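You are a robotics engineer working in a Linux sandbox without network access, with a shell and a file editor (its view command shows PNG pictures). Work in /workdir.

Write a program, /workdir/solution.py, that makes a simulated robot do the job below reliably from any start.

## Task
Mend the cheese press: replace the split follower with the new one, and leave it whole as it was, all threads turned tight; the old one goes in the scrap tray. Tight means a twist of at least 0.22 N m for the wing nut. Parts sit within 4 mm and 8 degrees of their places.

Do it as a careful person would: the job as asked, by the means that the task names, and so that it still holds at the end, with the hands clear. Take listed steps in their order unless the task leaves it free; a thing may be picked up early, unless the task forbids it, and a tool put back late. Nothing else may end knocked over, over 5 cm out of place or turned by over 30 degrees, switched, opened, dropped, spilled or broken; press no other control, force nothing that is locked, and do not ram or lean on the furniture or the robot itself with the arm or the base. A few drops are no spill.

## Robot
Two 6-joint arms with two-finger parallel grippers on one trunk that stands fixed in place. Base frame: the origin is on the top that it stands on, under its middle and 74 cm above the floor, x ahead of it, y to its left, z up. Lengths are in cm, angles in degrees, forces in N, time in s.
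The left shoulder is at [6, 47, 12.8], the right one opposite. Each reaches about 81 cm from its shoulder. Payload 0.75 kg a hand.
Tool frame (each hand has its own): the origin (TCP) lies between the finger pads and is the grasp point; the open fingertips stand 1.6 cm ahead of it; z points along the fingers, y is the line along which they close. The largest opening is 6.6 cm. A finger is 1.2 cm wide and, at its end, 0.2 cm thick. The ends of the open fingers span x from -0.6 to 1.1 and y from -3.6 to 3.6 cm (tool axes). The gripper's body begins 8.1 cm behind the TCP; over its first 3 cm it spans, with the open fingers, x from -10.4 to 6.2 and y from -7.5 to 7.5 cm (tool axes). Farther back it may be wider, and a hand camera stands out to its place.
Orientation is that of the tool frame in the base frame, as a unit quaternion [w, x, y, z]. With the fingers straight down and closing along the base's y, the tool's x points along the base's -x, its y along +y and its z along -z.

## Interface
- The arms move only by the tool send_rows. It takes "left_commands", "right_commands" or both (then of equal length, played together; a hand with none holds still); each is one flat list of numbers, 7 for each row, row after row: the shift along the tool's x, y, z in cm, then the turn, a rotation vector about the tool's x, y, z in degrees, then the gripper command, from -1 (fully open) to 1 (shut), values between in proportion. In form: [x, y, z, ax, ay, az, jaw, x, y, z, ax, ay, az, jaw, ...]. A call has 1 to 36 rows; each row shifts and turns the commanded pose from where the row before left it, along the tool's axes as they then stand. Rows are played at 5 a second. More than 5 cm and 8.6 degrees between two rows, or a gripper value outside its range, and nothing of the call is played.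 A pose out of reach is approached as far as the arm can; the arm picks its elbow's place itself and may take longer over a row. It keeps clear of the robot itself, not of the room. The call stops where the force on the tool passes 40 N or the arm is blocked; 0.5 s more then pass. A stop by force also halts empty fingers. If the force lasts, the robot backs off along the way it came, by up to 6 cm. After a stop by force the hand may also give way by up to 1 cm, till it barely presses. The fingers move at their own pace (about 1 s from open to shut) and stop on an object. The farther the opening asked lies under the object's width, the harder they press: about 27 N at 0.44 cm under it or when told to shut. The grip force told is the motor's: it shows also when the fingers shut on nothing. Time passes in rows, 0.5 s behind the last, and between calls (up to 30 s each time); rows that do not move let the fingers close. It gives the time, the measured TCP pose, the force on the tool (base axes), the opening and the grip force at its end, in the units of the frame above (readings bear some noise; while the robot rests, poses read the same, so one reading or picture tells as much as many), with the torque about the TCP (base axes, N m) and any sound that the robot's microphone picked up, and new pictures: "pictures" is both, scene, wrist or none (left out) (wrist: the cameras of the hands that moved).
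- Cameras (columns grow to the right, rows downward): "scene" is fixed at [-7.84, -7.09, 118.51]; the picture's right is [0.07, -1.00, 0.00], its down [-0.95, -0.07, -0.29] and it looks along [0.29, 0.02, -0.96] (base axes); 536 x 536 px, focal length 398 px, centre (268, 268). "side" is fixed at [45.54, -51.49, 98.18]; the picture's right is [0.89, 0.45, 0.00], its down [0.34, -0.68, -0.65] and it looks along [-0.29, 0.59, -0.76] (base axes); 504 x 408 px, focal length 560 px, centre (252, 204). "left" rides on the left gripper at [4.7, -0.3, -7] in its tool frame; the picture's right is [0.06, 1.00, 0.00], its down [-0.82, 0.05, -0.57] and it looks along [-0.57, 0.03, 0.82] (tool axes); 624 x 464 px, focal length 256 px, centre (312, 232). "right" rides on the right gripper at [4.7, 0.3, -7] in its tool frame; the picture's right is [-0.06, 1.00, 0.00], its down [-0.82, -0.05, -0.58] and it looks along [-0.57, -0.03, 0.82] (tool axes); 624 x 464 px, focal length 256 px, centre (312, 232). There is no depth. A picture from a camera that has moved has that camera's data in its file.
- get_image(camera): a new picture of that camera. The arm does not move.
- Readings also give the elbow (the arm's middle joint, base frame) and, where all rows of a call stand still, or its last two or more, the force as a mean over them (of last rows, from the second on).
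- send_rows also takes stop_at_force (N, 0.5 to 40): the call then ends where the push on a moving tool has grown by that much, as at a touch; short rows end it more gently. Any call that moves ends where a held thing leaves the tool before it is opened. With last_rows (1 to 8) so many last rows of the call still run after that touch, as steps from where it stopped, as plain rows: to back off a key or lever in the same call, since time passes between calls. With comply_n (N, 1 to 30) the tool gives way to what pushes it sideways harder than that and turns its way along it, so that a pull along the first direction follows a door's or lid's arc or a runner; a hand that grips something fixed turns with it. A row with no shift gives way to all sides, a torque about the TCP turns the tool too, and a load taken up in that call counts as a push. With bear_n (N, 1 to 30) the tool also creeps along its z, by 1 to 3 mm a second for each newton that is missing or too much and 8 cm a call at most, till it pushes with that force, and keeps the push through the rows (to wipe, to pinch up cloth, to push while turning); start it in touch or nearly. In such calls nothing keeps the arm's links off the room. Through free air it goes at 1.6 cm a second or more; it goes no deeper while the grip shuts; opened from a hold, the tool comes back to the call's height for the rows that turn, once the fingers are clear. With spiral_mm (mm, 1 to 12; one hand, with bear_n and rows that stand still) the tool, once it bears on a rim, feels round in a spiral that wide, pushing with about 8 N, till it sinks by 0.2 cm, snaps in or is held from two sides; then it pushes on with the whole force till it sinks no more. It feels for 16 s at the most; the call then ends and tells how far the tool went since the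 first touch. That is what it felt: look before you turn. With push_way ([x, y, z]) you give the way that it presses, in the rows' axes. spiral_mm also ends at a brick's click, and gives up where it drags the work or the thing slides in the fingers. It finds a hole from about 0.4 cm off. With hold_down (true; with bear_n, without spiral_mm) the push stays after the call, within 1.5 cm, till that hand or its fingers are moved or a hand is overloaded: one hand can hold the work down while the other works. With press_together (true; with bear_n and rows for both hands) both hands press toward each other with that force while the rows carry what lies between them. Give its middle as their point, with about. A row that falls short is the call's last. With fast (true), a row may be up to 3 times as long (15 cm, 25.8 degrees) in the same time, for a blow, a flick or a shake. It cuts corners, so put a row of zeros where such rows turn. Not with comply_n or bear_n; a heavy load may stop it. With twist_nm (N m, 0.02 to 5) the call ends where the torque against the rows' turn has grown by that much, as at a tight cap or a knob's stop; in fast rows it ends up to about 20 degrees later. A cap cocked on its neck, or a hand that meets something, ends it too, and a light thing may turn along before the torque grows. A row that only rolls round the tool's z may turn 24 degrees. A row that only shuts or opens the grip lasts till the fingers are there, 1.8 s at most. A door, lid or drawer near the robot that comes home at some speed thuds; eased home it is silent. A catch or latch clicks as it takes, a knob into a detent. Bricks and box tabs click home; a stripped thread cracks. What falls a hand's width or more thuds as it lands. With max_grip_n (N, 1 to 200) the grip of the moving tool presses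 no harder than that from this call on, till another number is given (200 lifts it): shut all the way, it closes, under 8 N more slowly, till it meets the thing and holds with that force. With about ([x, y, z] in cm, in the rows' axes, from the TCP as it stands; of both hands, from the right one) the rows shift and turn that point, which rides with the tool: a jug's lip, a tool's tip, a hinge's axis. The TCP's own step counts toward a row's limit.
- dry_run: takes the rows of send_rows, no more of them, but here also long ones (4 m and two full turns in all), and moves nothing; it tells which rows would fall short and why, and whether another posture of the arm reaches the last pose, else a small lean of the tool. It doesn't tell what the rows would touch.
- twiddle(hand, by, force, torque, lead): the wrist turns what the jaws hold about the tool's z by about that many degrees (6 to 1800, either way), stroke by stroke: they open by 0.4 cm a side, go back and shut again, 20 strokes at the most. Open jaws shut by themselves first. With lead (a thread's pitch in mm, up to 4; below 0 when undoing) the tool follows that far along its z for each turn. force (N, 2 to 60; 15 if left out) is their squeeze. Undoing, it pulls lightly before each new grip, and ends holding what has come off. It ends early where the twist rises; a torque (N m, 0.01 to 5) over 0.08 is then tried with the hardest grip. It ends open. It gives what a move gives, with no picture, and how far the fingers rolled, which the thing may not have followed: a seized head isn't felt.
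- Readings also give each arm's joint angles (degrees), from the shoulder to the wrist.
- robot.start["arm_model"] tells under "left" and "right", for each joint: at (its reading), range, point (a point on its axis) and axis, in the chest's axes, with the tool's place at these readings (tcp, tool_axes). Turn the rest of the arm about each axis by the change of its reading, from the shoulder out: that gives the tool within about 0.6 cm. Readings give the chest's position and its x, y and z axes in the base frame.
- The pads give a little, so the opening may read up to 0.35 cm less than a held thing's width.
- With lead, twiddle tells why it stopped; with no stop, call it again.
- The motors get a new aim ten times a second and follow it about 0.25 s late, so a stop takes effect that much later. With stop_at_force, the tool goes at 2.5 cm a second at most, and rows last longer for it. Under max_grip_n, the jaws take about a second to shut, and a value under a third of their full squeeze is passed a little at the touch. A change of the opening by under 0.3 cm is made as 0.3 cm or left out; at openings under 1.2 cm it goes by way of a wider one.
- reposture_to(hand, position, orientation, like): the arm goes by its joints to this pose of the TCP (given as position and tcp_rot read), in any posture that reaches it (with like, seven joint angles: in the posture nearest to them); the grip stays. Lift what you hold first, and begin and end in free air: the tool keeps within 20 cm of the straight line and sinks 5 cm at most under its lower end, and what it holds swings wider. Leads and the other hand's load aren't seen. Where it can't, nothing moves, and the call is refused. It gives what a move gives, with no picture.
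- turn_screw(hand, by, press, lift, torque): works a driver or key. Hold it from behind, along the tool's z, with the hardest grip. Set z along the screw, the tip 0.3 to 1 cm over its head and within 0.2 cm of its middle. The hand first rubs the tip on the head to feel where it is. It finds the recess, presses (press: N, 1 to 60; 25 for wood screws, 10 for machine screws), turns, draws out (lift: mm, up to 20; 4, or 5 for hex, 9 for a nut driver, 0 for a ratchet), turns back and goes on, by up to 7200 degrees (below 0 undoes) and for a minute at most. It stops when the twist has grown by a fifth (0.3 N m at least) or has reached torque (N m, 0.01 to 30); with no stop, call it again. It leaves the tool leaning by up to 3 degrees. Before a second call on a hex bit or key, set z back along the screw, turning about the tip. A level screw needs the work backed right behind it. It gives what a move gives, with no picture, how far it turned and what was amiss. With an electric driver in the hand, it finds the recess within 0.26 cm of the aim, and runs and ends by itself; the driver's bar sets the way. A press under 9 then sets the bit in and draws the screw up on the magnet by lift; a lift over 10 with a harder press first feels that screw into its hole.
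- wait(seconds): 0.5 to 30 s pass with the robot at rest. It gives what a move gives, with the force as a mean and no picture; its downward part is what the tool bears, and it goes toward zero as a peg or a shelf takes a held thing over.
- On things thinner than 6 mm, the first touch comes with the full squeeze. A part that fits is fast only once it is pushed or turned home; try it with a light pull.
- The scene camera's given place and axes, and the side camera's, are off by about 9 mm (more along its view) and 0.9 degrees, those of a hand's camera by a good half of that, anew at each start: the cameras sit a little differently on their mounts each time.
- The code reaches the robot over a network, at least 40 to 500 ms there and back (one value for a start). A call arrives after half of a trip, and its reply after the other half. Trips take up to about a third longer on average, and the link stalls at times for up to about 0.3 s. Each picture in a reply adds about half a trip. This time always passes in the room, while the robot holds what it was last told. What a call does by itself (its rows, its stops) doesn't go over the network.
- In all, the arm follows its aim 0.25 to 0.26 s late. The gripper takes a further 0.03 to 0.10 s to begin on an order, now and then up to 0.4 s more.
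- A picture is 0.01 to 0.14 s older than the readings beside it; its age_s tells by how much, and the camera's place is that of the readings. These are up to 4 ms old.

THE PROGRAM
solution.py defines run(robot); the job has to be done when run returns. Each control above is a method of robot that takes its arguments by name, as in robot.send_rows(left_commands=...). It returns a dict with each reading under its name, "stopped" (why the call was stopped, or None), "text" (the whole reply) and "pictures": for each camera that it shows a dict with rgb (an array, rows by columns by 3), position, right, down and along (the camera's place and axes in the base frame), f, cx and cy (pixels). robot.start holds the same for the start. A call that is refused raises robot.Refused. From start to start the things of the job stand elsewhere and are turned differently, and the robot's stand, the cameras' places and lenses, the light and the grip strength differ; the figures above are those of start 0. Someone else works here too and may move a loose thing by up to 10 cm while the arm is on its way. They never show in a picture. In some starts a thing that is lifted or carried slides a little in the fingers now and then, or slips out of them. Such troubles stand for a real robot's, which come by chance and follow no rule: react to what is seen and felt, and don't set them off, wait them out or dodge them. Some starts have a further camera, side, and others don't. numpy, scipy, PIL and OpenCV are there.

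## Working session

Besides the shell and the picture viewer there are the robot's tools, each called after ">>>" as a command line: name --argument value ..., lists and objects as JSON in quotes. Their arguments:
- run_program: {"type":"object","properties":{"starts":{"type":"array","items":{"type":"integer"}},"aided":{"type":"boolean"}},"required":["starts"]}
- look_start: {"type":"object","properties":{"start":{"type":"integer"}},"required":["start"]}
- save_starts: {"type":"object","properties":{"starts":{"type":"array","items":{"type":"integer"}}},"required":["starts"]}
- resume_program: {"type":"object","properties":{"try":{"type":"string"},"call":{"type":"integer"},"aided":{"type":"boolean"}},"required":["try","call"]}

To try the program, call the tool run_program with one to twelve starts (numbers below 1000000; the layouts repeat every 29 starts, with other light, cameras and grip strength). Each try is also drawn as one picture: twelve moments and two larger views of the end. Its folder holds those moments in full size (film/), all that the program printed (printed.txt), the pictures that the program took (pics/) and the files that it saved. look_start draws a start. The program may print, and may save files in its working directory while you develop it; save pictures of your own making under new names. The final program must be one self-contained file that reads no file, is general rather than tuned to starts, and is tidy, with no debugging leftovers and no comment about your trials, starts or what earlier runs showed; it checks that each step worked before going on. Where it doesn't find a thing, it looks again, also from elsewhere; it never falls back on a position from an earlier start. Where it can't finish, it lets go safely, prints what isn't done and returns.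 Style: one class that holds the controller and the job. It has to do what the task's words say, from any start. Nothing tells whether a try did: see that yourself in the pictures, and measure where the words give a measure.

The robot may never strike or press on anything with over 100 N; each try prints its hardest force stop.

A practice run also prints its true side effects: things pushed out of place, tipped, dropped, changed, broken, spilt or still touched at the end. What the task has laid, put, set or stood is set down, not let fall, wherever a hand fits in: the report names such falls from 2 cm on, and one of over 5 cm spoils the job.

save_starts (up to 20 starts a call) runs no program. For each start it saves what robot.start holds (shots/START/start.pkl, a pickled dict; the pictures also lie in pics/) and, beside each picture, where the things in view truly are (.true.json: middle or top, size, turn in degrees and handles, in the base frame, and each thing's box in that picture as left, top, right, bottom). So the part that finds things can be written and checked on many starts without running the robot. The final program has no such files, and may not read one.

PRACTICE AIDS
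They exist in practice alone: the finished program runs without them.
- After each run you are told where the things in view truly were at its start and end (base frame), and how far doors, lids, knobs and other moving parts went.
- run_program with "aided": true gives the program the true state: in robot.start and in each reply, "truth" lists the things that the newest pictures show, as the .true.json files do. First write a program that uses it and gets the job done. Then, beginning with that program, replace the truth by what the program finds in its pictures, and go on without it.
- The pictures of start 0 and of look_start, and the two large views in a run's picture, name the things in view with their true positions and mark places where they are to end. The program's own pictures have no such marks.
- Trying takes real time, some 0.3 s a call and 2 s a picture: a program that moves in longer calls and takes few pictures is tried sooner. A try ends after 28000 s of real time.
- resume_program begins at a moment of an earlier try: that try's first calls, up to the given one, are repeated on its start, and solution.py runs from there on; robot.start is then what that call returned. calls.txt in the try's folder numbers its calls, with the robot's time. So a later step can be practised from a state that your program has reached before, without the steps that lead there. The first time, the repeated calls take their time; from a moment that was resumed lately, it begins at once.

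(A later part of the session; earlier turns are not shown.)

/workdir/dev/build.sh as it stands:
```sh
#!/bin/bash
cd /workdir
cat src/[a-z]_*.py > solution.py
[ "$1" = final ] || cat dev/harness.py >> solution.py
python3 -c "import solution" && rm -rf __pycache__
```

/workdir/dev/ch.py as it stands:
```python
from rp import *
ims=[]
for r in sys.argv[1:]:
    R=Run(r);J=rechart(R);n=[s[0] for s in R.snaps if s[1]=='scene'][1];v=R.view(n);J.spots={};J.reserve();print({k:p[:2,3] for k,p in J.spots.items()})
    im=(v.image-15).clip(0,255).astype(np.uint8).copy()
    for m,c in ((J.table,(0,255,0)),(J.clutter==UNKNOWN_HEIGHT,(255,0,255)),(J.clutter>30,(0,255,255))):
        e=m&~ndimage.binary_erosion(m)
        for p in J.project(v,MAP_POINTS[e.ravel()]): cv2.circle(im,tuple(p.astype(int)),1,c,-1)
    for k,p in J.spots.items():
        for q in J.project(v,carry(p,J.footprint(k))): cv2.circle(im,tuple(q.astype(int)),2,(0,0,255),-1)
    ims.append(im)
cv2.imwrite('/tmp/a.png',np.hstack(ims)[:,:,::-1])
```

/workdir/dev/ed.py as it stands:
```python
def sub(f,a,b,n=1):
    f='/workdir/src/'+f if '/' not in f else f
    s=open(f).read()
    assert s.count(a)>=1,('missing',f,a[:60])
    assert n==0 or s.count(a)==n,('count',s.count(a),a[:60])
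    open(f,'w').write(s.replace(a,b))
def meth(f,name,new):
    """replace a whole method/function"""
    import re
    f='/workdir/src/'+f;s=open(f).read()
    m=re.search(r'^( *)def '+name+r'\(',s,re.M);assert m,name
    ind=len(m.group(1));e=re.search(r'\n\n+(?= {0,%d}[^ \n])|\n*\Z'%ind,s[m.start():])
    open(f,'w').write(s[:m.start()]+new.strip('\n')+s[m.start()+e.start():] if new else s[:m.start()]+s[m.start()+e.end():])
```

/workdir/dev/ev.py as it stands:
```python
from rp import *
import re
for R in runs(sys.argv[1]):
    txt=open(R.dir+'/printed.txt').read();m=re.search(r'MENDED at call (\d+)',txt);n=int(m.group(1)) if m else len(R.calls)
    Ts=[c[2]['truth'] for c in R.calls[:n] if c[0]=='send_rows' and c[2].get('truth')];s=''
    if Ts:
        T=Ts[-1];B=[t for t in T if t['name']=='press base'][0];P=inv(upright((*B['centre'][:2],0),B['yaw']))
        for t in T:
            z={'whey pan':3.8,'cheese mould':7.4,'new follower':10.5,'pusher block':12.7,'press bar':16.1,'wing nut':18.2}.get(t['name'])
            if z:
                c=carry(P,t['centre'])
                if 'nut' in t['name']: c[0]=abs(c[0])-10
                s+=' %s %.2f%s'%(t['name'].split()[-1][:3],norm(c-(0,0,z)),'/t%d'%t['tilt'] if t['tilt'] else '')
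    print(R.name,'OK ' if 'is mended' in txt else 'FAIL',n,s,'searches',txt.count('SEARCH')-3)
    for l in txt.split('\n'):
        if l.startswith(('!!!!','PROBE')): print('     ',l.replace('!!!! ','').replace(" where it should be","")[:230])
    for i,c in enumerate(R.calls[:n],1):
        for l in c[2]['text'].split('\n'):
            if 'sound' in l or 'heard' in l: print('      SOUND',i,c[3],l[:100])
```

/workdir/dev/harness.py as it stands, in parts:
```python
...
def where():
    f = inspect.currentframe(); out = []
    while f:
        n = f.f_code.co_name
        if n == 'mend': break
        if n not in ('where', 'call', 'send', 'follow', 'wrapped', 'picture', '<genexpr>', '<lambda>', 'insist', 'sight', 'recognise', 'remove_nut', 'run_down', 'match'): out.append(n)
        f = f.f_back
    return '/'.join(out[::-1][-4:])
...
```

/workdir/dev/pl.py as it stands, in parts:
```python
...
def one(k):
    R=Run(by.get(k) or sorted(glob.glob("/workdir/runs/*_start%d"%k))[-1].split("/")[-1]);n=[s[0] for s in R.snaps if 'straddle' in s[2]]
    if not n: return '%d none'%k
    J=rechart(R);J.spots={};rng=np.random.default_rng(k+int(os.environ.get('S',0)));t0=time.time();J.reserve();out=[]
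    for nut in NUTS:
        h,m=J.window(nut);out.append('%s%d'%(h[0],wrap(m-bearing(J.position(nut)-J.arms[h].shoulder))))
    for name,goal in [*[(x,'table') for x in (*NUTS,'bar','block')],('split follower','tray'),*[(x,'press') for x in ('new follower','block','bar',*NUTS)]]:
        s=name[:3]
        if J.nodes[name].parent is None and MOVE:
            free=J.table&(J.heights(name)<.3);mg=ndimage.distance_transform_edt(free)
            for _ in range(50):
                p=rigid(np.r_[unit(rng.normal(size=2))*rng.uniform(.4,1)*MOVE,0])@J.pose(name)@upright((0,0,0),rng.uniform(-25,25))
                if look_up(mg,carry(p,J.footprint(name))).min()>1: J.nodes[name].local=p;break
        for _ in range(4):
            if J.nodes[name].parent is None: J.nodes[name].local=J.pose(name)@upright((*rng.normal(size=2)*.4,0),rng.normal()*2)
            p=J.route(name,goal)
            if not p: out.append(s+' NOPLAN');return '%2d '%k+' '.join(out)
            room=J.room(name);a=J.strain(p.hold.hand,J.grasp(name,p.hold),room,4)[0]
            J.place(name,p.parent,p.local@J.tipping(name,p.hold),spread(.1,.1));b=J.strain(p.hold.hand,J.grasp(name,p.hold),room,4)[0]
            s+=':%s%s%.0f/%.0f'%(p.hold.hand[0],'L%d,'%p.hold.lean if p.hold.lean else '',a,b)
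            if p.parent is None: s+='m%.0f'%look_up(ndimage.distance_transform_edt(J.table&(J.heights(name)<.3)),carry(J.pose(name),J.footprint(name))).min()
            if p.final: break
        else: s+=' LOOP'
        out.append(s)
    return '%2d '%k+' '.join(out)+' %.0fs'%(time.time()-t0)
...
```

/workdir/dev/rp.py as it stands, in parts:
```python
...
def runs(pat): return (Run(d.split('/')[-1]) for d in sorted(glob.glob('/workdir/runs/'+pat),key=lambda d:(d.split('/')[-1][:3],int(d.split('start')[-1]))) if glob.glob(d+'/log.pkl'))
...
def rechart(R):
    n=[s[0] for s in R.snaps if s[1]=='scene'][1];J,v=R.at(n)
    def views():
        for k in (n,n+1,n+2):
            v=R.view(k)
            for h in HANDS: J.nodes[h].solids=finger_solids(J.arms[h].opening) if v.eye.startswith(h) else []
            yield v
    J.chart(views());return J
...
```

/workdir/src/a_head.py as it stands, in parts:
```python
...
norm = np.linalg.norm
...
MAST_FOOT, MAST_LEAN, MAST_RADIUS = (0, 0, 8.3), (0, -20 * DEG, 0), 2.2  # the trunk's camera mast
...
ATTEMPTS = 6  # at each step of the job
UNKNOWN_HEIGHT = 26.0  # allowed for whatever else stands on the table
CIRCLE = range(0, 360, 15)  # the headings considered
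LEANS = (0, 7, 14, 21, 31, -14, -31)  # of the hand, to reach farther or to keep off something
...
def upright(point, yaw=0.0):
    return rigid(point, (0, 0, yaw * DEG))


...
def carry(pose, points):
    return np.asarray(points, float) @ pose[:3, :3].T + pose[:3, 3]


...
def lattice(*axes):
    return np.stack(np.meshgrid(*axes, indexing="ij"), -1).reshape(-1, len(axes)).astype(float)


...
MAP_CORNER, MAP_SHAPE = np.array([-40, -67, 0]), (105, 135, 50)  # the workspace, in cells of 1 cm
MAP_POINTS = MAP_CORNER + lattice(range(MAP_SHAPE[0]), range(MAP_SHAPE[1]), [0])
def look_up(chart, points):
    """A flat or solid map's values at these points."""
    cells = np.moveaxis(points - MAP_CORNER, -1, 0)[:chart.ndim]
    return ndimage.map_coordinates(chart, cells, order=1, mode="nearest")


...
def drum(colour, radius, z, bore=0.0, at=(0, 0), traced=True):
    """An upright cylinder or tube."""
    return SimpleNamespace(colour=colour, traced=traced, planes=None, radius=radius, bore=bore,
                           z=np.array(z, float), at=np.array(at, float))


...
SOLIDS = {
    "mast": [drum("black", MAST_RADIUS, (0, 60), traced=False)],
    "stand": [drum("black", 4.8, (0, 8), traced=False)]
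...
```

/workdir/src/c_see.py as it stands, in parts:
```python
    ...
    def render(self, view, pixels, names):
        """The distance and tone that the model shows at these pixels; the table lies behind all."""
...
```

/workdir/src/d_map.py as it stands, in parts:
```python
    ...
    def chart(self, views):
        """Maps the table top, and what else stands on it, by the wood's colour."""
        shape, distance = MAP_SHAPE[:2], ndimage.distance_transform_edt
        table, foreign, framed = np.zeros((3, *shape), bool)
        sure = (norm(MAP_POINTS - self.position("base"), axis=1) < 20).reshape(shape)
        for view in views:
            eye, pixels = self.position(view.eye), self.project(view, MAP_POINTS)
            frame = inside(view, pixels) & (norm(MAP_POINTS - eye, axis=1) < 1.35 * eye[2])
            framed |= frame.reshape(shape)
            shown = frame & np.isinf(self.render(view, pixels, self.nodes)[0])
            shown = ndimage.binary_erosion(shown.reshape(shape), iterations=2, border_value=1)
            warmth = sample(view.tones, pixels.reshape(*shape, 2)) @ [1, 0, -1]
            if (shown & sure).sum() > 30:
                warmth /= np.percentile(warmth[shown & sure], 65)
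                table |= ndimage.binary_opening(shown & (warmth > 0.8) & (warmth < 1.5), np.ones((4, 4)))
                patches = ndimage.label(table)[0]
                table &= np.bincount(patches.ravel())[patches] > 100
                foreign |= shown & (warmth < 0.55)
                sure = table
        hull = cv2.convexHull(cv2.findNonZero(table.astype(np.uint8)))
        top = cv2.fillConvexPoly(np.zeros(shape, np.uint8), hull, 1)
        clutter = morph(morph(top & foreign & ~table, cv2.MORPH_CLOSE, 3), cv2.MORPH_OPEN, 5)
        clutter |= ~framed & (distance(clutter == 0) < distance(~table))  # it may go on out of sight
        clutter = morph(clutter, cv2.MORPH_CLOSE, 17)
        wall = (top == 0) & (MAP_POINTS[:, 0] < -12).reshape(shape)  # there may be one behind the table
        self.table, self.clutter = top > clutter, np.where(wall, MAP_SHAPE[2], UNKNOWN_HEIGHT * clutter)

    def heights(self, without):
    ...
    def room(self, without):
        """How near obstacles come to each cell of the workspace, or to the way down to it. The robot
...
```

```bash
cd /workdir/dev; export OMP_NUM_THREADS=1; cat > lf.py <<'E'
"""how much of the true board sticks out of the mapped clutter"""
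from rp import *
for R in runs(sys.argv[1]):
    L=next((t for c in R.calls for t in c[2].get('truth') or [] if t['name']=='leaflet'),None)
    if not L or len([s for s in R.snaps if s[1]=='scene'])<2: continue
    J=rechart(R);P=upright((*L['centre'][:2],0),L['yaw']);g=lattice(np.linspace(-21,21,22),np.linspace(0,1,11))
    s=np.sign(P[:2,1]@P[:2,3]);pts=carry(P,np.c_[g[:,0],s*19.3*(g[:,1]-.5),26.5*g[:,1]]);d=look_up(J.room(None),pts)
    print(R.name,int(R.name.split('start')[1])%29,'out>2: %.2f max %.1f at'%((d>2).mean(),d.max()),pts[d.argmax()].round(),'area',int(((J.clutter>0)&(J.clutter<30)).sum()))
E
timeout 250 python3 lf.py '0[23]*' > /tmp/lf0.txt; cat > q.py <<'E'
from ed import *
sub('a_head.py','''UNKNOWN_HEIGHT = 26.0  # allowed for whatever else stands on the table
''','''BOARD_HEIGHTS, BOARD_DEPTH = (12, 27), 10  # allowed for the leaning leaflet, at its foot and this far behind that
''')
sub('a_head.py','''    "mast": [drum("black", MAST_RADIUS, (0, 60), traced=False)],''','''    "mast": [drum("black", MAST_RADIUS, (0, 60), traced=False), drum("black", 7, (53, 63), at=(6, 0), traced=False)],''')
sub('d_map.py','''        clutter |= ~framed''','''        clutter |= ndimage.binary_dilation(clutter, iterations=12, mask=foreign & ~table)
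        clutter |= ~framed''')
sub('d_map.py','''        self.table, self.clutter = top > clutter, np.where(wall, MAP_SHAPE[2], UNKNOWN_HEIGHT * clutter)
''','''        depth = norm(MAP_POINTS, axis=1).reshape(shape)
        heights = np.interp(depth - depth[clutter > 0].min(initial=depth.max()), (0, BOARD_DEPTH), BOARD_HEIGHTS)
        self.table, self.clutter = top > clutter, np.where(wall, MAP_SHAPE[2], heights * clutter)
''')
E
python3 q.py; timeout 250 python3 lf.py '0[23]*' > /tmp/lf1.txt; paste /tmp/lf0.txt <(cut -d' ' -f3- /tmp/lf1.txt) | tr -s ' '
```

```text
020_start32 3 out>2: 0.00 max 0.5 at [-30. -7. 26.] area 1222	out>2: 0.00 max 0.4 at [-12. -11. 3.] area 1244
020_start33 4 out>2: 0.00 max 0.5 at [57. 24. 26.] area 1334	out>2: 0.00 max 0.2 at [ 38. -17. 5.] area 1353
020_start34 5 out>2: 0.00 max 1.0 at [56. 35. 26.] area 1171	out>2: 0.00 max 0.4 at [44. -9. 3.] area 1198
020_start38 9 out>2: 0.00 max 0.5 at [-27. -18. 26.] area 881	out>2: 0.00 max 0.0 at [-10. -16. 3.] area 917
020_start39 10 out>2: 0.00 max 1.3 at [36. 39. 26.] area 1151	out>2: 0.00 max 1.2 at [24. 40. 11.] area 1147
020_start41 12 out>2: 0.28 max 10.6 at [ 49. -15. 13.] area 718	out>2: 0.19 max 8.6 at [ 47. -16. 11.] area 850
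020_start42 13 out>2: 0.00 max 0.9 at [-12. 11. 3.] area 1071	out>2: 0.00 max 0.9 at [-12. 11. 3.] area 1144
020_start43 14 out>2: 0.00 max 0.6 at [ 39. -25. 3.] area 1429	out>2: 0.00 max 0.6 at [ 39. -25. 3.] area 1444
020_start51 22 out>2: 0.06 max 3.8 at [-13. 9. 5.] area 883	out>2: 0.00 max 0.1 at [-11. -19. 3.] area 1059
020_start54 25 out>2: 0.07 max 4.0 at [-19. 6. 5.] area 867	out>2: 0.00 max 0.7 at [-17. 16. 3.] area 988
020_start56 27 out>2: 0.03 max 2.7 at [-16. 8. 3.] area 311	out>2: 0.12 max 5.3 at [-20. 19. 5.] area 118
020_start59 1 out>2: 0.07 max 3.3 at [-20. 6. 19.] area 319	out>2: 0.00 max 0.0 at [ -8. -28. 0.] area 634
021_start87 0 out>2: 0.00 max 0.5 at [-31. 12. 26.] area 1283	out>2: 0.00 max 0.3 at [-15. 30. 3.] area 1303
021_start89 2 out>2: 0.11 max 6.6 at [-21. 7. 16.] area 295	out>2: 0.09 max 6.4 at [-19. 8. 13.] area 312
021_start93 6 out>2: 0.00 max 0.5 at [-27. -7. 26.] area 858	out>2: 0.00 max 0.3 at [-11. -30. 3.] area 907
021_start94 7 out>2: 0.00 max 0.9 at [-16. 16. 3.] area 1024	out>2: 0.00 max 0.6 at [-16. 30. 3.] area 1058
021_start95 8 out>2: 0.00 max 0.5 at [-27. -17. 26.] area 1441	out>2: 0.00 max 0.2 at [-10. -17. 3.] area 1456
021_start98 11 out>2: 0.04 max 2.7 at [-11. 9. 3.] area 687	out>2: 0.00 max 0.6 at [-8. 25. 3.] area 783
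021_start102 15 out>2: 0.05 max 4.0 at [-13. 11. 5.] area 634	out>2: 0.01 max 2.5 at [-11. 10. 3.] area 742
021_start103 16 out>2: 0.13 max 7.3 at [-27. 4. 24.] area 754	out>2: 0.00 max 0.8 at [-12. 9. 3.] area 991
021_start104 17 out>2: 0.05 max 3.9 at [-14. 11. 5.] area 1181	out>2: 0.00 max 0.5 at [-14. 21. 5.] area 1329
021_start105 18 out>2: 0.00 max 1.9 at [-17. -14. 13.] area 474	out>2: 0.00 max 0.2 at [-13. 15. 3.] area 524
021_start106 19 out>2: 0.00 max 1.6 at [-12. 7. 3.] area 1107	out>2: 0.00 max 0.6 at [-13. 16. 5.] area 1202
021_start107 20 out>2: 0.02 max 2.3 at [-29. 6. 26.] area 645	out>2: 0.00 max 0.3 at [-11. -30. 3.] area 709
029_start88 1 out>2: 0.00 max 0.5 at [-26. -7. 26.] area 977	out>2: 0.00 max 0.1 at [-10. -28. 3.] area 1046
029_start92 5 out>2: 0.00 max 0.5 at [50. -9. 11.] area 1241	out>2: 0.00 max 0.5 at [50. -9. 11.] area 1189
029_start99 12 out>2: 0.39 max 10.5 at [56. 6. 26.] area 673	out>2: 0.02 max 2.7 at [ 40. -10. 3.] area 1419
029_start101 14 out>2: 0.00 max 1.2 at [52. 19. 26.] area 1311	out>2: 0.00 max 0.6 at [ 39. -25. 3.] area 1381
029_start108 21 out>2: 0.04 max 2.7 at [-12. -10. 3.] area 674	out>2: 0.00 max 1.4 at [-14. 22. 5.] area 835
029_start109 22 out>2: 0.09 max 4.8 at [-13. 9. 5.] area 480	out>2: 0.00 max 0.7 at [-11. 11. 3.] area 651
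029_start110 23 out>2: 0.00 max 1.1 at [-15. 5. 3.] area 1381	out>2: 0.34 max 12.8 at [-24. 15. 13.] area 752
029_start111 24 out>2: 0.00 max 0.8 at [-9. -5. 3.] area 1350	out>2: 0.00 max 0.8 at [-13. 31. 3.] area 1368
029_start112 25 out>2: 0.07 max 4.0 at [-19. 6. 5.] area 812	out>2: 0.00 max 0.7 at [-17. 16. 3.] area 933
029_start113 26 out>2: 0.00 max 2.0 at [57. 32. 26.] area 1090	out>2: 0.00 max 1.9 at [57. 32. 26.] area 1137
029_start114 27 out>2: 0.08 max 5.0 at [-18. 8. 5.] area 1001	out>2: 0.00 max 0.5 at [-16. -22. 8.] area 1156
029_start115 28 out>2: 0.07 max 4.6 at [-10. 10. 5.] area 1064	out>2: 0.00 max 0.3 at [-8. 22. 3.] area 1279
030_start108 21 out>2: 0.04 max 2.7 at [-12. -10. 3.] area 674	out>2: 0.00 max 1.4 at [-14. 22. 5.] area 835
030_start116 0 out>2: 0.00 max 0.5 at [-31. 12. 26.] area 1315	out>2: 0.00 max 0.3 at [-15. 30. 3.] area 1341
030_start124 8 out>2: 0.00 max 0.2 at [-10. -17. 3.] area 456	out>2: 0.00 max 0.2 at [-10. -17. 3.] area 462
030_start125 9 out>2: 0.07 max 3.8 at [-14. 7. 5.] area 1045	out>2: 0.00 max 0.2 at [-10. -16. 3.] area 1233
030_start126 10 out>2: 0.00 max 1.9 at [36. 39. 26.] area 1246	out>2: 0.00 max 1.7 at [36. 39. 26.] area 1111
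030_start128 12 out>2: 0.00 max 1.0 at [40. 26. 8.] area 1375	out>2: 0.00 max 1.0 at [40. 26. 8.] area 1394
030_start131 15 out>2: 0.01 max 2.6 at [-11. 12. 3.] area 1233	out>2: 0.17 max 8.9 at [-29. 10. 26.] area 742
030_start137 21 out>2: 0.06 max 2.9 at [-14. 6. 5.] area 969	out>2: 0.21 max 7.6 at [-28. -14. 24.] area 649
030_start138 22 out>2: 0.09 max 4.8 at [-13. 9. 5.] area 1033	out>2: 0.00 max 0.1 at [-11. -19. 3.] area 1323
030_start139 23 out>2: 0.05 max 4.0 at [-17. 6. 5.] area 1120	out>2: 0.00 max 0.5 at [-13. -5. 3.] area 1303
030_start142 26 out>2: 0.01 max 2.1 at [57. 30. 26.] area 1118	out>2: 0.00 max 0.5 at [ 43. -11. 3.] area 1229
030_start155 10 out>2: 0.40 max 20.9 at [36. 39. 26.] area 1137	out>2: 0.27 max 14.9 at [36. 39. 26.] area 1622
```

```bash
cd /workdir/dev; export OMP_NUM_THREADS=1; cat > q.py <<'E'
from ed import *
sub('d_map.py','''            framed |= frame.reshape(shape)
''','''            framed |= (frame & np.isinf(self.render(view, pixels, ["mast"])[0])).reshape(shape)
''')
sub('d_map.py','iterations=12, mask','iterations=20, mask')
E
python3 q.py; (timeout 400 python3 pl.py 126 155 39 137 > /tmp/p.txt 2>&1 &); timeout 400 python3 lf.py '0[23]*' | grep -v '0.00 max' | tr -s ' '; sleep 100; cat /tmp/p.txt
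```

```text
020_start41 12 out>2: 0.19 max 8.6 at [ 47. -16. 11.] area 850
020_start56 27 out>2: 0.11 max 5.3 at [-20. 19. 5.] area 187
021_start89 2 out>2: 0.05 max 5.0 at [-14. 8. 5.] area 422
029_start99 12 out>2: 0.02 max 2.7 at [ 40. -10. 3.] area 1504
029_start110 23 out>2: 0.06 max 5.3 at [-19. 20. 5.] area 1191
030_start155 10 out>2: 0.27 max 14.9 at [36. 39. 26.] area 1719
```

```bash
cd /workdir/dev; export OMP_NUM_THREADS=1; sed -i 's/(J.clutter==UNKNOWN_HEIGHT,/((J.clutter>0)\&(J.clutter<30),/' ch.py; timeout 300 python3 ch.py 030_start155 020_start41; cat /tmp/p.txt
```

```text
{'split follower': array([ 17., -13.]), 'bar': array([ 24., -24.])}
{'bar': array([ 34., -22.])}
126 r-74 r0 fir:r1/0m7 sec:r0/0m6 bar:r0/0m6 blo:r0/0m6 spl:r2/2m3:lL21,19/9 new:l8/29m2:rL-14,67/11 blo:r1/0 bar:r0/0 fir:r0/1 sec:r0/0 100s
155 r-74 r0 fir:r1/0m7 sec:r0/0m6 bar:r0/0m6 blo:r0/1m6 spl:r2/2m2:lL21,21/15 new:l5/19m2:rL7,53/3 blo:r1/0 bar:r0/0 fir:r0/1 sec:r0/0 83s
39 r0 r-75 fir:r0/0m7 sec:r0/0m6 bar:r0/0m6 blo:r0/1m6 spl:r1/0m3:lL21,15/9 new:l8/29m2:rL7,50/3 blo:r1/0 bar:r0/0 fir:r0/0 sec:r0/1 84s
137 l0 l75 fir:l0/0m6 sec:l8/0m4 bar:l0/0m4 blo:l0/1m4 spl:l1/0m3:r3/0 new:lL14,6/5 blo:l1/0 bar:l0/0 fir:l0/0 sec:l0/2 50s
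```

View /tmp/a.png

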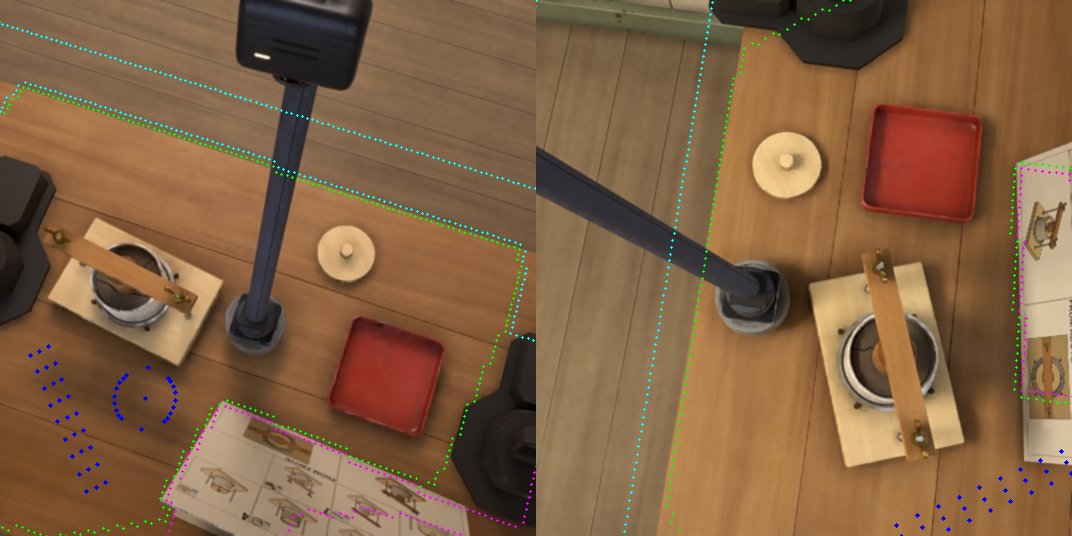

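```bash
cd /workdir/dev; export OMP_NUM_THREADS=1; sed -i 's/            if p.final: break/            J.spots.pop(name,None)\n            if p.final: break/' pl.py; timeout 570 python3 pl.py 126 155 39 137 125 110 124 142 | cut -c1-200
```

```text
126 r-74 r0 fir:r1/0m7 sec:r0/0m6 bar:r0/0m6 blo:r0/0m6 spl:r2/2m3:lL21,19/9 new:lL21,15/18m2:r3/0 blo:r1/0 bar:r0/0 fir:r0/1 sec:r0/0 71s
155 r-74 r0 fir:r1/0m7 sec:r0/0m6 bar:r0/0m6 blo:r0/1m6 spl:r2/2m2:lL21,21/15 new:lL21,9/18m2:r3/0 blo:r1/0 bar:r0/0 fir:r0/1 sec:r0/0 59s
39 r0 r-75 fir:r0/0m7 sec:r0/0m6 bar:r0/0m6 blo:r0/1m6 spl:r1/0m3:lL21,15/9 new:lL21,12/16m2:r1/0 blo:r1/0 bar:r0/0 fir:r0/0 sec:r0/1 82s
137 l0 l75 fir:l0/0m6 sec:l8/0m4 bar:l0/0m4 blo:l0/1m4 spl:l1/0m3:r3/0 new:lL14,6/5 blo:l1/0 bar:l0/0 fir:l0/0 sec:l0/2 47s
125 l0 l0 fir:l0/0m8 sec:l4/0m5 bar:l0/0m4 blo:l0/1m4 spl:rL21,19/9 new:rL21,8/19 blo:l2/0 bar:l0/0 fir:l0/0 sec:l0/4 51s
110 l0 l67 fir:l0/1m5 sec:l7/0m6 bar:l0/0m5 blo:l0/1m6 spl:l1/0m4:rL14,7/5 new:l1/1 blo:l1/0 bar:l0/0 fir:l1/0 sec:l0/1 62s
124 l0 l67 fir:l1/0m6 sec:l3/0m4 bar:l0/0m4 blo:l0/1m3 spl:l1/0m3:rL14,8/5 new:l1/0 blo:l1/0 bar:l0/0 fir:l0/0 sec:l0/1 38s
142 l0 r0 fir:l2/0m6 sec:r0/0m8 bar:r1/0m5 blo:r0/0m6 spl:lL7,5/2 new:lL7,3/5 blo:r0/0 bar:r0/1 fir:l0/2 sec:r0/0 63s
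```

```bash
cd /workdir/dev; export OMP_NUM_THREADS=1; ./build.sh; awk 'length>120{print FILENAME": "FNR": "length}' ../src/*.py; rm -rf ../src_bak_031; cp -r ../src ../src_bak_031; S=100 M=10 nohup python3 pl.py > /tmp/pl10.txt 2>&1 &
```

```text
(no output)
```

>>> run_program --starts '[126,155,184,118,120,121,123,127,133,135,143,130]' --aided true

```text
start 126: the program ran to its end; ended at 1194 s after 587 calls; force stops 0; side effects: none; picture: runs/031_start126/film.png
truly, at the start (base frame, cm): press base middle [1.3, -20.8, 9.3], turned -98.0 degrees; whey pan middle [1.3, -20.8, 3.8], turned -98.0 degrees; cheese mould middle [1.3, -20.8, 7.4], turned -98.0 degrees; new follower middle [-16.8, 10.6, 1.6], turned 40.0 degrees; pusher block middle [1.3, -20.8, 12.7], turned -98.0 degrees; press bar middle [1.3, -20.8, 16.1], turned -98.0 degrees; wing nut middle [2.6, -10.9, 18.2], turned -98.0 degrees; wing nut middle [0.0, -30.7, 18.2], turned -98.0 degrees; split follower middle [1.3, -20.8, 10.5], turned -98.0 degrees; scrap top [1.0, 23.0, 0.4], turned -90.0 degrees; leaflet middle [24.8, 19.2, 13.3], turned -94.0 degrees
truly, at the end (base frame, cm): press base middle [1.4, -20.9, 9.3], turned -97.0 degrees; whey pan middle [1.4, -20.8, 3.8], turned -97.0 degrees; cheese mould middle [1.4, -20.8, 7.4], turned -97.0 degrees; new follower middle [1.3, -20.9, 10.5], turned 163.0 degrees; pusher block middle [1.3, -20.9, 12.7], turned -86.0 degrees; press bar middle [1.3, -20.9, 16.1], turned -98.0 degrees; wing nut middle [2.6, -10.9, 18.2], turned 73.0 degrees; wing nut middle [0.1, -30.8, 18.2], turned 54.0 degrees; split follower middle [-0.2, 23.9, 2.0], turned 134.0 degrees; scrap top [1.0, 23.0, 0.4], turned -90.0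 degrees; leaflet middle [24.8, 19.2, 13.3], turned -94.0 degrees

start 155: the program ran to its end; ended at 1148 s after 597 calls; force stops 0; side effects: none; picture: runs/031_start155/film.png
truly, at the start (base frame, cm): press base middle [1.3, -20.8, 9.3], turned -98.0 degrees; whey pan middle [1.3, -20.8, 3.8], turned -98.0 degrees; cheese mould middle [1.3, -20.8, 7.4], turned -98.0 degrees; new follower middle [-16.8, 10.6, 1.6], turned 40.0 degrees; pusher block middle [1.3, -20.8, 12.7], turned -98.0 degrees; press bar middle [1.3, -20.8, 16.1], turned -98.0 degrees; wing nut middle [2.6, -10.9, 18.2], turned -98.0 degrees; wing nut middle [0.0, -30.7, 18.2], turned -98.0 degrees; split follower middle [1.3, -20.8, 10.5], turned -98.0 degrees; scrap top [1.0, 23.0, 0.4], turned -90.0 degrees; leaflet middle [24.8, 19.2, 13.3], turned -94.0 degrees
truly, at the end (base frame, cm): press base middle [1.3, -20.9, 9.3], turned -97.0 degrees; whey pan middle [1.3, -20.9, 3.8], turned -97.0 degrees; cheese mould middle [1.3, -20.9, 7.4], turned -97.0 degrees; new follower middle [1.2, -21.0, 10.5], turned -132.0 degrees; pusher block middle [1.3, -21.1, 12.7], turned -90.0 degrees; press bar middle [1.3, -21.0, 16.1], turned -97.0 degrees; wing nut middle [2.6, -11.0, 18.2], turned 79.0 degrees; wing nut middle [0.0, -30.8, 18.2], turned 41.0 degrees; split follower middle [1.7, 24.0, 2.0], turned 30.0 degrees; scrap top [1.0, 23.0, 0.4], turned -90.0 degrees; leaflet middle [24.8, 19.2, 13.3], turned -94.0 degrees

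start 184: the program ran to its end; ended at 1346 s after 659 calls; force stops 0; side effects: none; picture: runs/031_start184/film.png
truly, at the start (base frame, cm): press base middle [1.3, -20.8, 9.3], turned -98.0 degrees; whey pan middle [1.3, -20.8, 3.8], turned -98.0 degrees; cheese mould middle [1.3, -20.8, 7.4], turned -98.0 degrees; new follower middle [-16.8, 10.6, 1.6], turned 40.0 degrees; pusher block middle [1.3, -20.8, 12.7], turned -98.0 degrees; press bar middle [1.3, -20.8, 16.1], turned -98.0 degrees; wing nut middle [2.6, -10.9, 18.2], turned -98.0 degrees; wing nut middle [0.0, -30.7, 18.2], turned -98.0 degrees; split follower middle [1.3, -20.8, 10.5], turned -98.0 degrees; scrap top [1.0, 23.0, 0.4], turned -90.0 degrees; leaflet middle [24.8, 19.2, 13.3], turned -94.0 degrees
truly, at the end (base frame, cm): press base middle [1.3, -20.8, 9.3], turned -98.0 degrees; whey pan middle [1.3, -20.8, 3.8], turned -98.0 degrees; cheese mould middle [1.3, -20.8, 7.4], turned -98.0 degrees; new follower middle [1.3, -20.9, 10.5], turned -154.0 degrees; pusher block middle [1.3, -20.9, 12.7], turned -85.0 degrees; press bar middle [1.4, -20.8, 16.1], turned -98.0 degrees; wing nut middle [2.6, -10.9, 18.2], turned 84.0 degrees; wing nut middle [-0.1, -30.7, 18.2], turned 42.0 degrees; split follower middle [0.7, 23.8, 2.0], turned 136.0 degrees; scrap top [1.0, 23.0, 0.4], turned -90.0 degrees; leaflet middle [24.8, 19.2, 13.3], turned -94.0 degrees

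start 118: the program ran to its end; ended at 1231 s after 577 calls; force stops 0; side effects: none; picture: runs/031_start118/film.png
truly, at the start (base frame, cm): press base middle [19.0, 5.5, 9.3], turned 103.0 degrees; whey pan middle [19.0, 5.5, 3.8], turned 103.0 degrees; cheese mould middle [19.0, 5.5, 7.4], turned 103.0 degrees; new follower middle [31.2, -20.5, 1.6], turned 18.0 degrees; pusher block middle [19.0, 5.5, 12.7], turned 103.0 degrees; press bar middle [19.0, 5.5, 16.1], turned 103.0 degrees; wing nut middle [21.2, -4.2, 18.2], turned 103.0 degrees; wing nut middle [16.7, 15.2, 18.2], turned 103.0 degrees; split follower middle [19.0, 5.5, 10.5], turned 103.0 degrees; scrap top [9.0, -23.0, 0.4], turned 90.0 degrees; scrap tray middle [9.0, -23.0, 1.3], turned 90.0 degrees
truly, at the end (base frame, cm): press base middle [19.0, 5.4, 9.3], turned 103.0 degrees; whey pan middle [19.0, 5.4, 3.8], turned 103.0 degrees; cheese mould middle [19.0, 5.4, 7.4], turned 103.0 degrees; new follower middle [19.0, 5.5, 10.5], turned 48.0 degrees; pusher block middle [19.0, 5.6, 12.7], turned 90.0 degrees; press bar middle [19.1, 5.3, 16.1], turned 103.0 degrees; wing nut middle [21.2, -4.3, 18.2], turned -96.0 degrees; wing nut middle [16.8, 15.2, 18.2], turned -114.0 degrees; split follower middle [8.9, -23.1, 2.0], turned 120.0 degrees; scrap top [9.0, -23.0, 0.4], turned 90.0 degrees; scrap tray middle [9.0, -23.0, 1.3], turned 90.0 degrees

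start 120: the program ran to its end; ended at 1137 s after 596 calls; force stops 0; side effects: none; picture: runs/031_start120/film.png
truly, at the start (base frame, cm): press base middle [17.8, -5.9, 9.3], turned -88.0 degrees; whey pan middle [17.8, -5.9, 3.8], turned -88.0 degrees; cheese mould middle [17.8, -5.9, 7.4], turned -88.0 degrees; new follower middle [4.4, 28.4, 1.6], turned 64.0 degrees; pusher block middle [17.8, -5.9, 12.7], turned -88.0 degrees; press bar middle [17.8, -5.9, 16.1], turned -88.0 degrees; wing nut middle [17.5, 4.1, 18.2], turned -88.0 degrees; wing nut middle [18.1, -15.9, 18.2], turned -88.0 degrees; split follower middle [17.8, -5.9, 10.5], turned -88.0 degrees; scrap top [21.0, 23.0, 0.4], turned -90.0 degrees; leaflet middle [45.7, 3.3, 13.3], turned -94.0 degrees; scrap tray middle [21.0, 23.0, 1.3], turned -90.0 degrees
truly, at the end (base frame, cm): press base middle [17.9, -6.0, 9.3], turned -89.0 degrees; whey pan middle [17.9, -5.9, 3.8], turned -89.0 degrees; cheese mould middle [17.9, -5.9, 7.4], turned -89.0 degrees; new follower middle [17.9, -6.0, 10.5], turned 65.0 degrees; pusher block middle [17.9, -5.9, 12.7], turned -122.0 degrees; press bar middle [18.0, -5.8, 16.1], turned -89.0 degrees; wing nut middle [17.7, 4.0, 18.2], turned 124.0 degrees; wing nut middle [18.2, -15.9, 18.2], turned 13.0 degrees; split follower middle [21.0, 22.9, 2.0], turned -90.0 degrees; scrap top [21.0, 23.0, 0.4], turned -90.0 degrees; scrap tray middle [21.0, 23.0, 1.3], turned -90.0 degrees

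start 121: the program ran to its end; ended at 1111 s after 589 calls; force stops 0; side effects: none; picture: runs/031_start121/film.png
truly, at the start (base frame, cm): press base middle [18.2, -12.9, 9.3], turned -108.0 degrees; whey pan middle [18.2, -12.9, 3.8], turned -108.0 degrees; cheese mould middle [18.2, -12.9, 7.4], turned -108.0 degrees; new follower middle [2.8, 29.4, 1.6], turned 27.0 degrees; pusher block middle [18.2, -12.9, 12.7], turned -108.0 degrees; press bar middle [18.2, -12.9, 16.1], turned -108.0 degrees; wing nut middle [21.4, -3.4, 18.2], turned -108.0 degrees; wing nut middle [15.1, -22.4, 18.2], turned -108.0 degrees; split follower middle [18.2, -12.9, 10.5], turned -108.0 degrees; scrap top [21.0, 23.0, 0.4], turned -90.0 degrees; scrap tray middle [21.0, 23.0, 1.3], turned -90.0 degrees
truly, at the end (base frame, cm): press base middle [18.3, -12.9, 9.3], turned -108.0 degrees; whey pan middle [18.3, -12.9, 3.8], turned -108.0 degrees; cheese mould middle [18.3, -12.9, 7.4], turned -108.0 degrees; new follower middle [18.3, -12.9, 10.5], turned -167.0 degrees; pusher block middle [18.3, -12.9, 12.7], turned -87.0 degrees; press bar middle [18.4, -12.8, 16.1], turned -108.0 degrees; wing nut middle [21.4, -3.4, 18.2], turned 20.0 degrees; wing nut middle [15.1, -22.4, 18.2], turned 3.0 degrees; split follower middle [21.8, 23.8, 2.0], turned -135.0 degrees; scrap top [21.0, 23.0, 0.4], turned -90.0 degrees; scrap tray middle [21.0, 23.0, 1.3], turned -90.0 degrees

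start 123: the program ran to its end; ended at 1078 s after 592 calls; force stops 0; side effects: none; picture: runs/031_start123/film.png
truly, at the start (base frame, cm): press base middle [12.0, 20.8, 9.3], turned 48.0 degrees; whey pan middle [12.0, 20.8, 3.8], turned 48.0 degrees; cheese mould middle [12.0, 20.8, 7.4], turned 48.0 degrees; new follower middle [23.5, -6.5, 1.6], turned 6.0 degrees; pusher block middle [12.0, 20.8, 12.7], turned 48.0 degrees; press bar middle [12.0, 20.8, 16.1], turned 48.0 degrees; wing nut middle [5.3, 13.4, 18.2], turned 48.0 degrees; wing nut middle [18.7, 28.2, 18.2], turned 48.0 degrees; split follower middle [12.0, 20.8, 10.5], turned 48.0 degrees; scrap top [4.0, -18.0, 0.4], turned 90.0 degrees
truly, at the end (base frame, cm): press base middle [11.9, 21.0, 9.3], turned 47.0 degrees; whey pan middle [11.9, 21.0, 3.8], turned 47.0 degrees; cheese mould middle [11.9, 21.0, 7.4], turned 47.0 degrees; new follower middle [11.9, 21.0, 10.5], turned -24.0 degrees; pusher block middle [11.9, 20.9, 12.7], turned 44.0 degrees; press bar middle [11.9, 21.0, 16.1], turned 47.0 degrees; wing nut middle [5.1, 13.7, 18.2], turned -125.0 degrees; wing nut middle [18.7, 28.3, 18.2], turned 129.0 degrees; split follower middle [3.9, -18.3, 2.0], turned 135.0 degrees; scrap top [4.0, -18.0, 0.4], turned 90.0 degrees

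start 127: the program ran to its end; ended at 1167 s after 600 calls; force stops 0; side effects: none; picture: runs/031_start127/film.png
truly, at the start (base frame, cm): press base middle [12.2, 21.6, 9.3], turned 125.0 degrees; whey pan middle [12.2, 21.6, 3.8], turned 125.0 degrees; cheese mould middle [12.2, 21.6, 7.4], turned 125.0 degrees; new follower middle [14.4, -2.1, 1.6], turned 178.0 degrees; pusher block middle [12.2, 21.6, 12.7], turned 125.0 degrees; press bar middle [12.2, 21.6, 16.1], turned 125.0 degrees; wing nut middle [17.9, 13.4, 18.2], turned 125.0 degrees; wing nut middle [6.5, 29.8, 18.2], turned 125.0 degrees; split follower middle [12.2, 21.6, 10.5], turned 125.0 degrees; scrap top [4.0, -18.0, 0.4], turned 90.0 degrees
truly, at the end (base frame, cm): press base middle [12.2, 21.6, 9.3], turned 125.0 degrees; whey pan middle [12.2, 21.6, 3.8], turned 125.0 degrees; cheese mould middle [12.2, 21.6, 7.4], turned 125.0 degrees; new follower middle [12.1, 21.6, 10.5], turned 117.0 degrees; pusher block middle [12.1, 21.7, 12.7], turned 130.0 degrees; press bar middle [12.1, 21.6, 16.1], turned 125.0 degrees; wing nut middle [17.9, 13.4, 18.2], turned -79.0 degrees; wing nut middle [6.4, 29.8, 18.2], turned -142.0 degrees; split follower middle [4.0, -18.0, 2.0], turned -151.0 degrees; scrap top [4.0, -18.0, 0.4], turned 90.0 degrees

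start 133: the program ran to its end; ended at 1167 s after 580 calls; force stops 1, the hardest at 68 N; side effects: none; picture: runs/031_start133/film.png
truly, at the start (base frame, cm): press base middle [19.6, 8.3, 9.3], turned 77.0 degrees; whey pan middle [19.6, 8.3, 3.8], turned 77.0 degrees; cheese mould middle [19.6, 8.3, 7.4], turned 77.0 degrees; new follower middle [25.0, -16.5, 1.6], turned 36.0 degrees; pusher block middle [19.6, 8.3, 12.7], turned 77.0 degrees; press bar middle [19.6, 8.3, 16.1], turned 77.0 degrees; wing nut middle [17.3, -1.4, 18.2], turned 77.0 degrees; wing nut middle [21.8, 18.0, 18.2], turned 77.0 degrees; split follower middle [19.6, 8.3, 10.5], turned 77.0 degrees; scrap top [4.0, -18.0, 0.4], turned 90.0 degrees; scrap tray middle [4.0, -18.0, 1.3], turned 90.0 degrees
truly, at the end (base frame, cm): press base middle [19.6, 8.3, 9.3], turned 77.0 degrees; whey pan middle [19.6, 8.3, 3.8], turned 77.0 degrees; cheese mould middle [19.6, 8.3, 7.4], turned 77.0 degrees; new follower middle [19.5, 8.3, 10.5], turned 22.0 degrees; pusher block middle [19.5, 8.3, 12.7], turned 78.0 degrees; press bar middle [19.6, 8.2, 16.1], turned 77.0 degrees; wing nut middle [17.3, -1.4, 18.2], turned 148.0 degrees; wing nut middle [21.8, 18.1, 18.2], turned 111.0 degrees; split follower middle [4.0, -18.0, 2.0], turned 135.0 degrees; scrap top [4.0, -18.0, 0.4], turned 90.0 degrees

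start 135: the program ran to its end; ended at 1357 s after 610 calls; force stops 0; side effects: none; picture: runs/031_start135/film.png
truly, at the start (base frame, cm): press base middle [9.9, 21.2, 9.3], turned 127.0 degrees; whey pan middle [9.9, 21.2, 3.8], turned 127.0 degrees; cheese mould middle [9.9, 21.2, 7.4], turned 127.0 degrees; new follower middle [23.7, -4.3, 1.6], turned -56.0 degrees; pusher block middle [9.9, 21.2, 12.7], turned 127.0 degrees; press bar middle [9.9, 21.2, 16.1], turned 127.0 degrees; wing nut middle [15.9, 13.2, 18.2], turned 127.0 degrees; wing nut middle [4.0, 29.2, 18.2], turned 127.0 degrees; split follower middle [9.9, 21.2, 10.5], turned 127.0 degrees; scrap top [4.0, -18.0, 0.4], turned 90.0 degrees
truly, at the end (base frame, cm): press base middle [10.0, 21.4, 9.3], turned 126.0 degrees; whey pan middle [10.0, 21.3, 3.8], turned 126.0 degrees; cheese mould middle [10.0, 21.3, 7.4], turned 126.0 degrees; new follower middle [10.0, 21.4, 10.5], turned -163.0 degrees; pusher block middle [9.9, 21.4, 12.7], turned 95.0 degrees; press bar middle [9.9, 21.4, 16.1], turned 126.0 degrees; wing nut middle [15.9, 13.3, 18.2], turned -70.0 degrees; wing nut middle [4.1, 29.4, 18.2], turned -123.0 degrees; split follower middle [4.1, -17.8, 2.0], turned -135.0 degrees; scrap top [4.0, -18.0, 0.4], turned 90.0 degrees

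start 143: the program ran to its end; ended at 1083 s after 564 calls; force stops 0; side effects: none; picture: runs/031_start143/film.png
truly, at the start (base frame, cm): press base middle [16.5, 8.0, 9.3], turned 87.0 degrees; whey pan middle [16.5, 8.0, 3.8], turned 87.0 degrees; cheese mould middle [16.5, 8.0, 7.4], turned 87.0 degrees; new follower middle [24.8, -16.7, 1.6], turned -14.0 degrees; pusher block middle [16.5, 8.0, 12.7], turned 87.0 degrees; press bar middle [16.5, 8.0, 16.1], turned 87.0 degrees; wing nut middle [15.9, -2.0, 18.2], turned 87.0 degrees; wing nut middle [17.1, 18.0, 18.2], turned 87.0 degrees; split follower middle [16.5, 8.0, 10.5], turned 87.0 degrees; scrap top [4.0, -18.0, 0.4], turned 90.0 degrees; scrap tray middle [4.0, -18.0, 1.3], turned 90.0 degrees
truly, at the end (base frame, cm): press base middle [16.5, 8.1, 9.3], turned 87.0 degrees; whey pan middle [16.5, 8.1, 3.8], turned 87.0 degrees; cheese mould middle [16.6, 8.2, 7.4], turned 87.0 degrees; new follower middle [16.6, 8.2, 10.5], turned -14.0 degrees; pusher block middle [16.5, 8.1, 12.7], turned 136.0 degrees; press bar middle [16.5, 8.0, 16.1], turned 87.0 degrees; wing nut middle [16.0, -1.9, 18.2], turned 180.0 degrees; wing nut middle [17.1, 18.1, 18.2], turned -69.0 degrees; split follower middle [3.8, -18.2, 2.0], turned 138.0 degrees; scrap top [4.0, -18.0, 0.4], turned 90.0 degrees

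start 130: the program ran to its end; ended at 1179 s after 572 calls; force stops 0; side effects: none; picture: runs/031_start130/film.png
truly, at the start (base frame, cm): press base middle [17.6, -7.7, 9.3], turned -96.0 degrees; whey pan middle [17.6, -7.7, 3.8], turned -96.0 degrees; cheese mould middle [17.6, -7.7, 7.4], turned -96.0 degrees; new follower middle [4.0, 25.2, 1.6], turned 31.0 degrees; pusher block middle [17.6, -7.7, 12.7], turned -96.0 degrees; press bar middle [17.6, -7.7, 16.1], turned -96.0 degrees; wing nut middle [18.5, 2.2, 18.2], turned -96.0 degrees; wing nut middle [16.6, -17.7, 18.2], turned -96.0 degrees; split follower middle [17.6, -7.7, 10.5], turned -96.0 degrees; scrap top [21.0, 23.0, 0.4], turned -90.0 degrees; leaflet middle [44.6, -2.9, 13.3], turned -84.0 degrees; scrap tray middle [21.0, 23.0, 1.3], turned -90.0 degrees
truly, at the end (base frame, cm): press base middle [17.7, -7.6, 9.3], turned -95.0 degrees; whey pan middle [17.7, -7.6, 3.8], turned -95.0 degrees; cheese mould middle [17.7, -7.6, 7.4], turned -95.0 degrees; new follower middle [17.7, -7.5, 10.5], turned 75.0 degrees; pusher block middle [17.8, -7.6, 12.7], turned -112.0 degrees; press bar middle [17.8, -7.6, 16.1], turned -95.0 degrees; wing nut middle [18.6, 2.3, 18.2], turned 126.0 degrees; wing nut middle [16.9, -17.6, 18.2], turned 14.0 degrees; split follower middle [20.9, 23.1, 2.0], turned -90.0 degrees; scrap top [21.0, 23.0, 0.4], turned -90.0 degrees; scrap tray middle [21.0, 23.0, 1.3], turned -90.0 degrees
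```

```bash
cd /workdir/dev; export OMP_NUM_THREADS=1; python3 ev.py '031*'; grep -B4 -A3 "passed its limit" ../runs/031_start133/printed.txt | cut -c1-200; cut -c1-200 /tmp/pl10.txt | grep "NOPLAN\|LOOP\|rror"; wc -l /tmp/pl10.txt
```

```text
031_start118 OK  577  pan 0.00 mou 0.00 fol 0.10 blo 0.20 bar 0.14 nut 0.07 nut 0.07 searches 4
031_start120 OK  596  pan 0.10 mou 0.10 fol 0.00 blo 0.10 bar 0.22 nut 0.03 nut 0.16 searches 4
031_start121 OK  589  pan 0.00 mou 0.00 fol 0.00 blo 0.00 bar 0.14 nut 0.01 nut 0.11 searches 1
031_start123 OK  592  pan 0.00 mou 0.00 fol 0.00 blo 0.10 bar 0.00 nut 0.02 nut 0.02 searches 4
031_start126 OK  587  pan 0.10 mou 0.10 fol 0.10 blo 0.10 bar 0.10 nut 0.08 nut 0.09 searches 5
031_start127 OK  600  pan 0.00 mou 0.00 fol 0.10 blo 0.14 bar 0.10 nut 0.04 nut 0.06 searches 8
      Setback 271 the split follower isn't seen
031_start130 OK  572  pan 0.00 mou 0.00 fol 0.10 blo 0.10 bar 0.10 nut 0.07 nut 0.08 searches 3
031_start133 OK  580  pan 0.00 mou 0.00 fol 0.10 blo 0.10 bar 0.10 nut 0.07 nut 0.07 searches 10
031_start135 OK  610  pan 0.10 mou 0.10 fol 0.00 blo 0.10 bar 0.10 nut 0.02 nut 0.09 searches 12
      Setback 384 the first nut isn't seen
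031_start143 OK  564  pan 0.00 mou 0.14 fol 0.14 blo 0.00 bar 0.10 nut 0.03 nut 0.08 searches 2
031_start155 OK  597  pan 0.00 mou 0.00 fol 0.14 blo 0.20 bar 0.10 nut 0.09 nut 0.09 searches 7
      Setback 282 the new follower isn't seen
031_start184 OK  659  pan 0.00 mou 0.00 fol 0.10 blo 0.10 bar 0.10 nut 0.09 nut 0.01 searches 24
      Setback 369 the bar isn't seen
      Setback 392 the bar slipped out of the fingers
221 t457 bring/put/lower/move l 6 [ 3.73 21.92  4.58] F [-0.3 -5.5  0.1] Tz -0.1 w 3.13 
222 t459 bring/put/lower/move l 6 [ 3.55 22.21  3.49] F [ 0.1  3.7 -2.9] Tz 0.09 w 3.13 
223 t461 bring/put/lower/move l 6 [ 3.47 22.12  2.51] F [ 0.6  1.9 -1.2] Tz 0.06 w 3.13 
224 t463 bring/put/lower/move l 6 [ 3.56 22.05  1.7 ] F [ 1.1  6.3 13.4] Tz 0.02 w 3.13 
225 t464 bring/put/lower/move l 6 [ 3.51 21.93  1.6 ] F [-0.2  2.8  0. ] Tz 0.1 w 3.13 STOP stopped in row 4 (left hand): the force on the tool passed its limit at 68 N (the readings are from after th
  FIT 226 bring/put {'bar': 0.32, 'left': 0.41}  | bar [ 0.6  -0.19  1.07] y-0.4
  FIT 226 bring/put/refit {'bar': 0.31, 'left': 0.4}  | bar [ 0.61 -0.18  1.07] y-0.3
  SEARCH 226 bring/put/search_nearby bar 0.74  | bar [ 0.36 -0.12 -0.05] y-0.5 | base [ 0.52 -0.05 -0.05] y-0.6
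0 /tmp/pl10.txt
```

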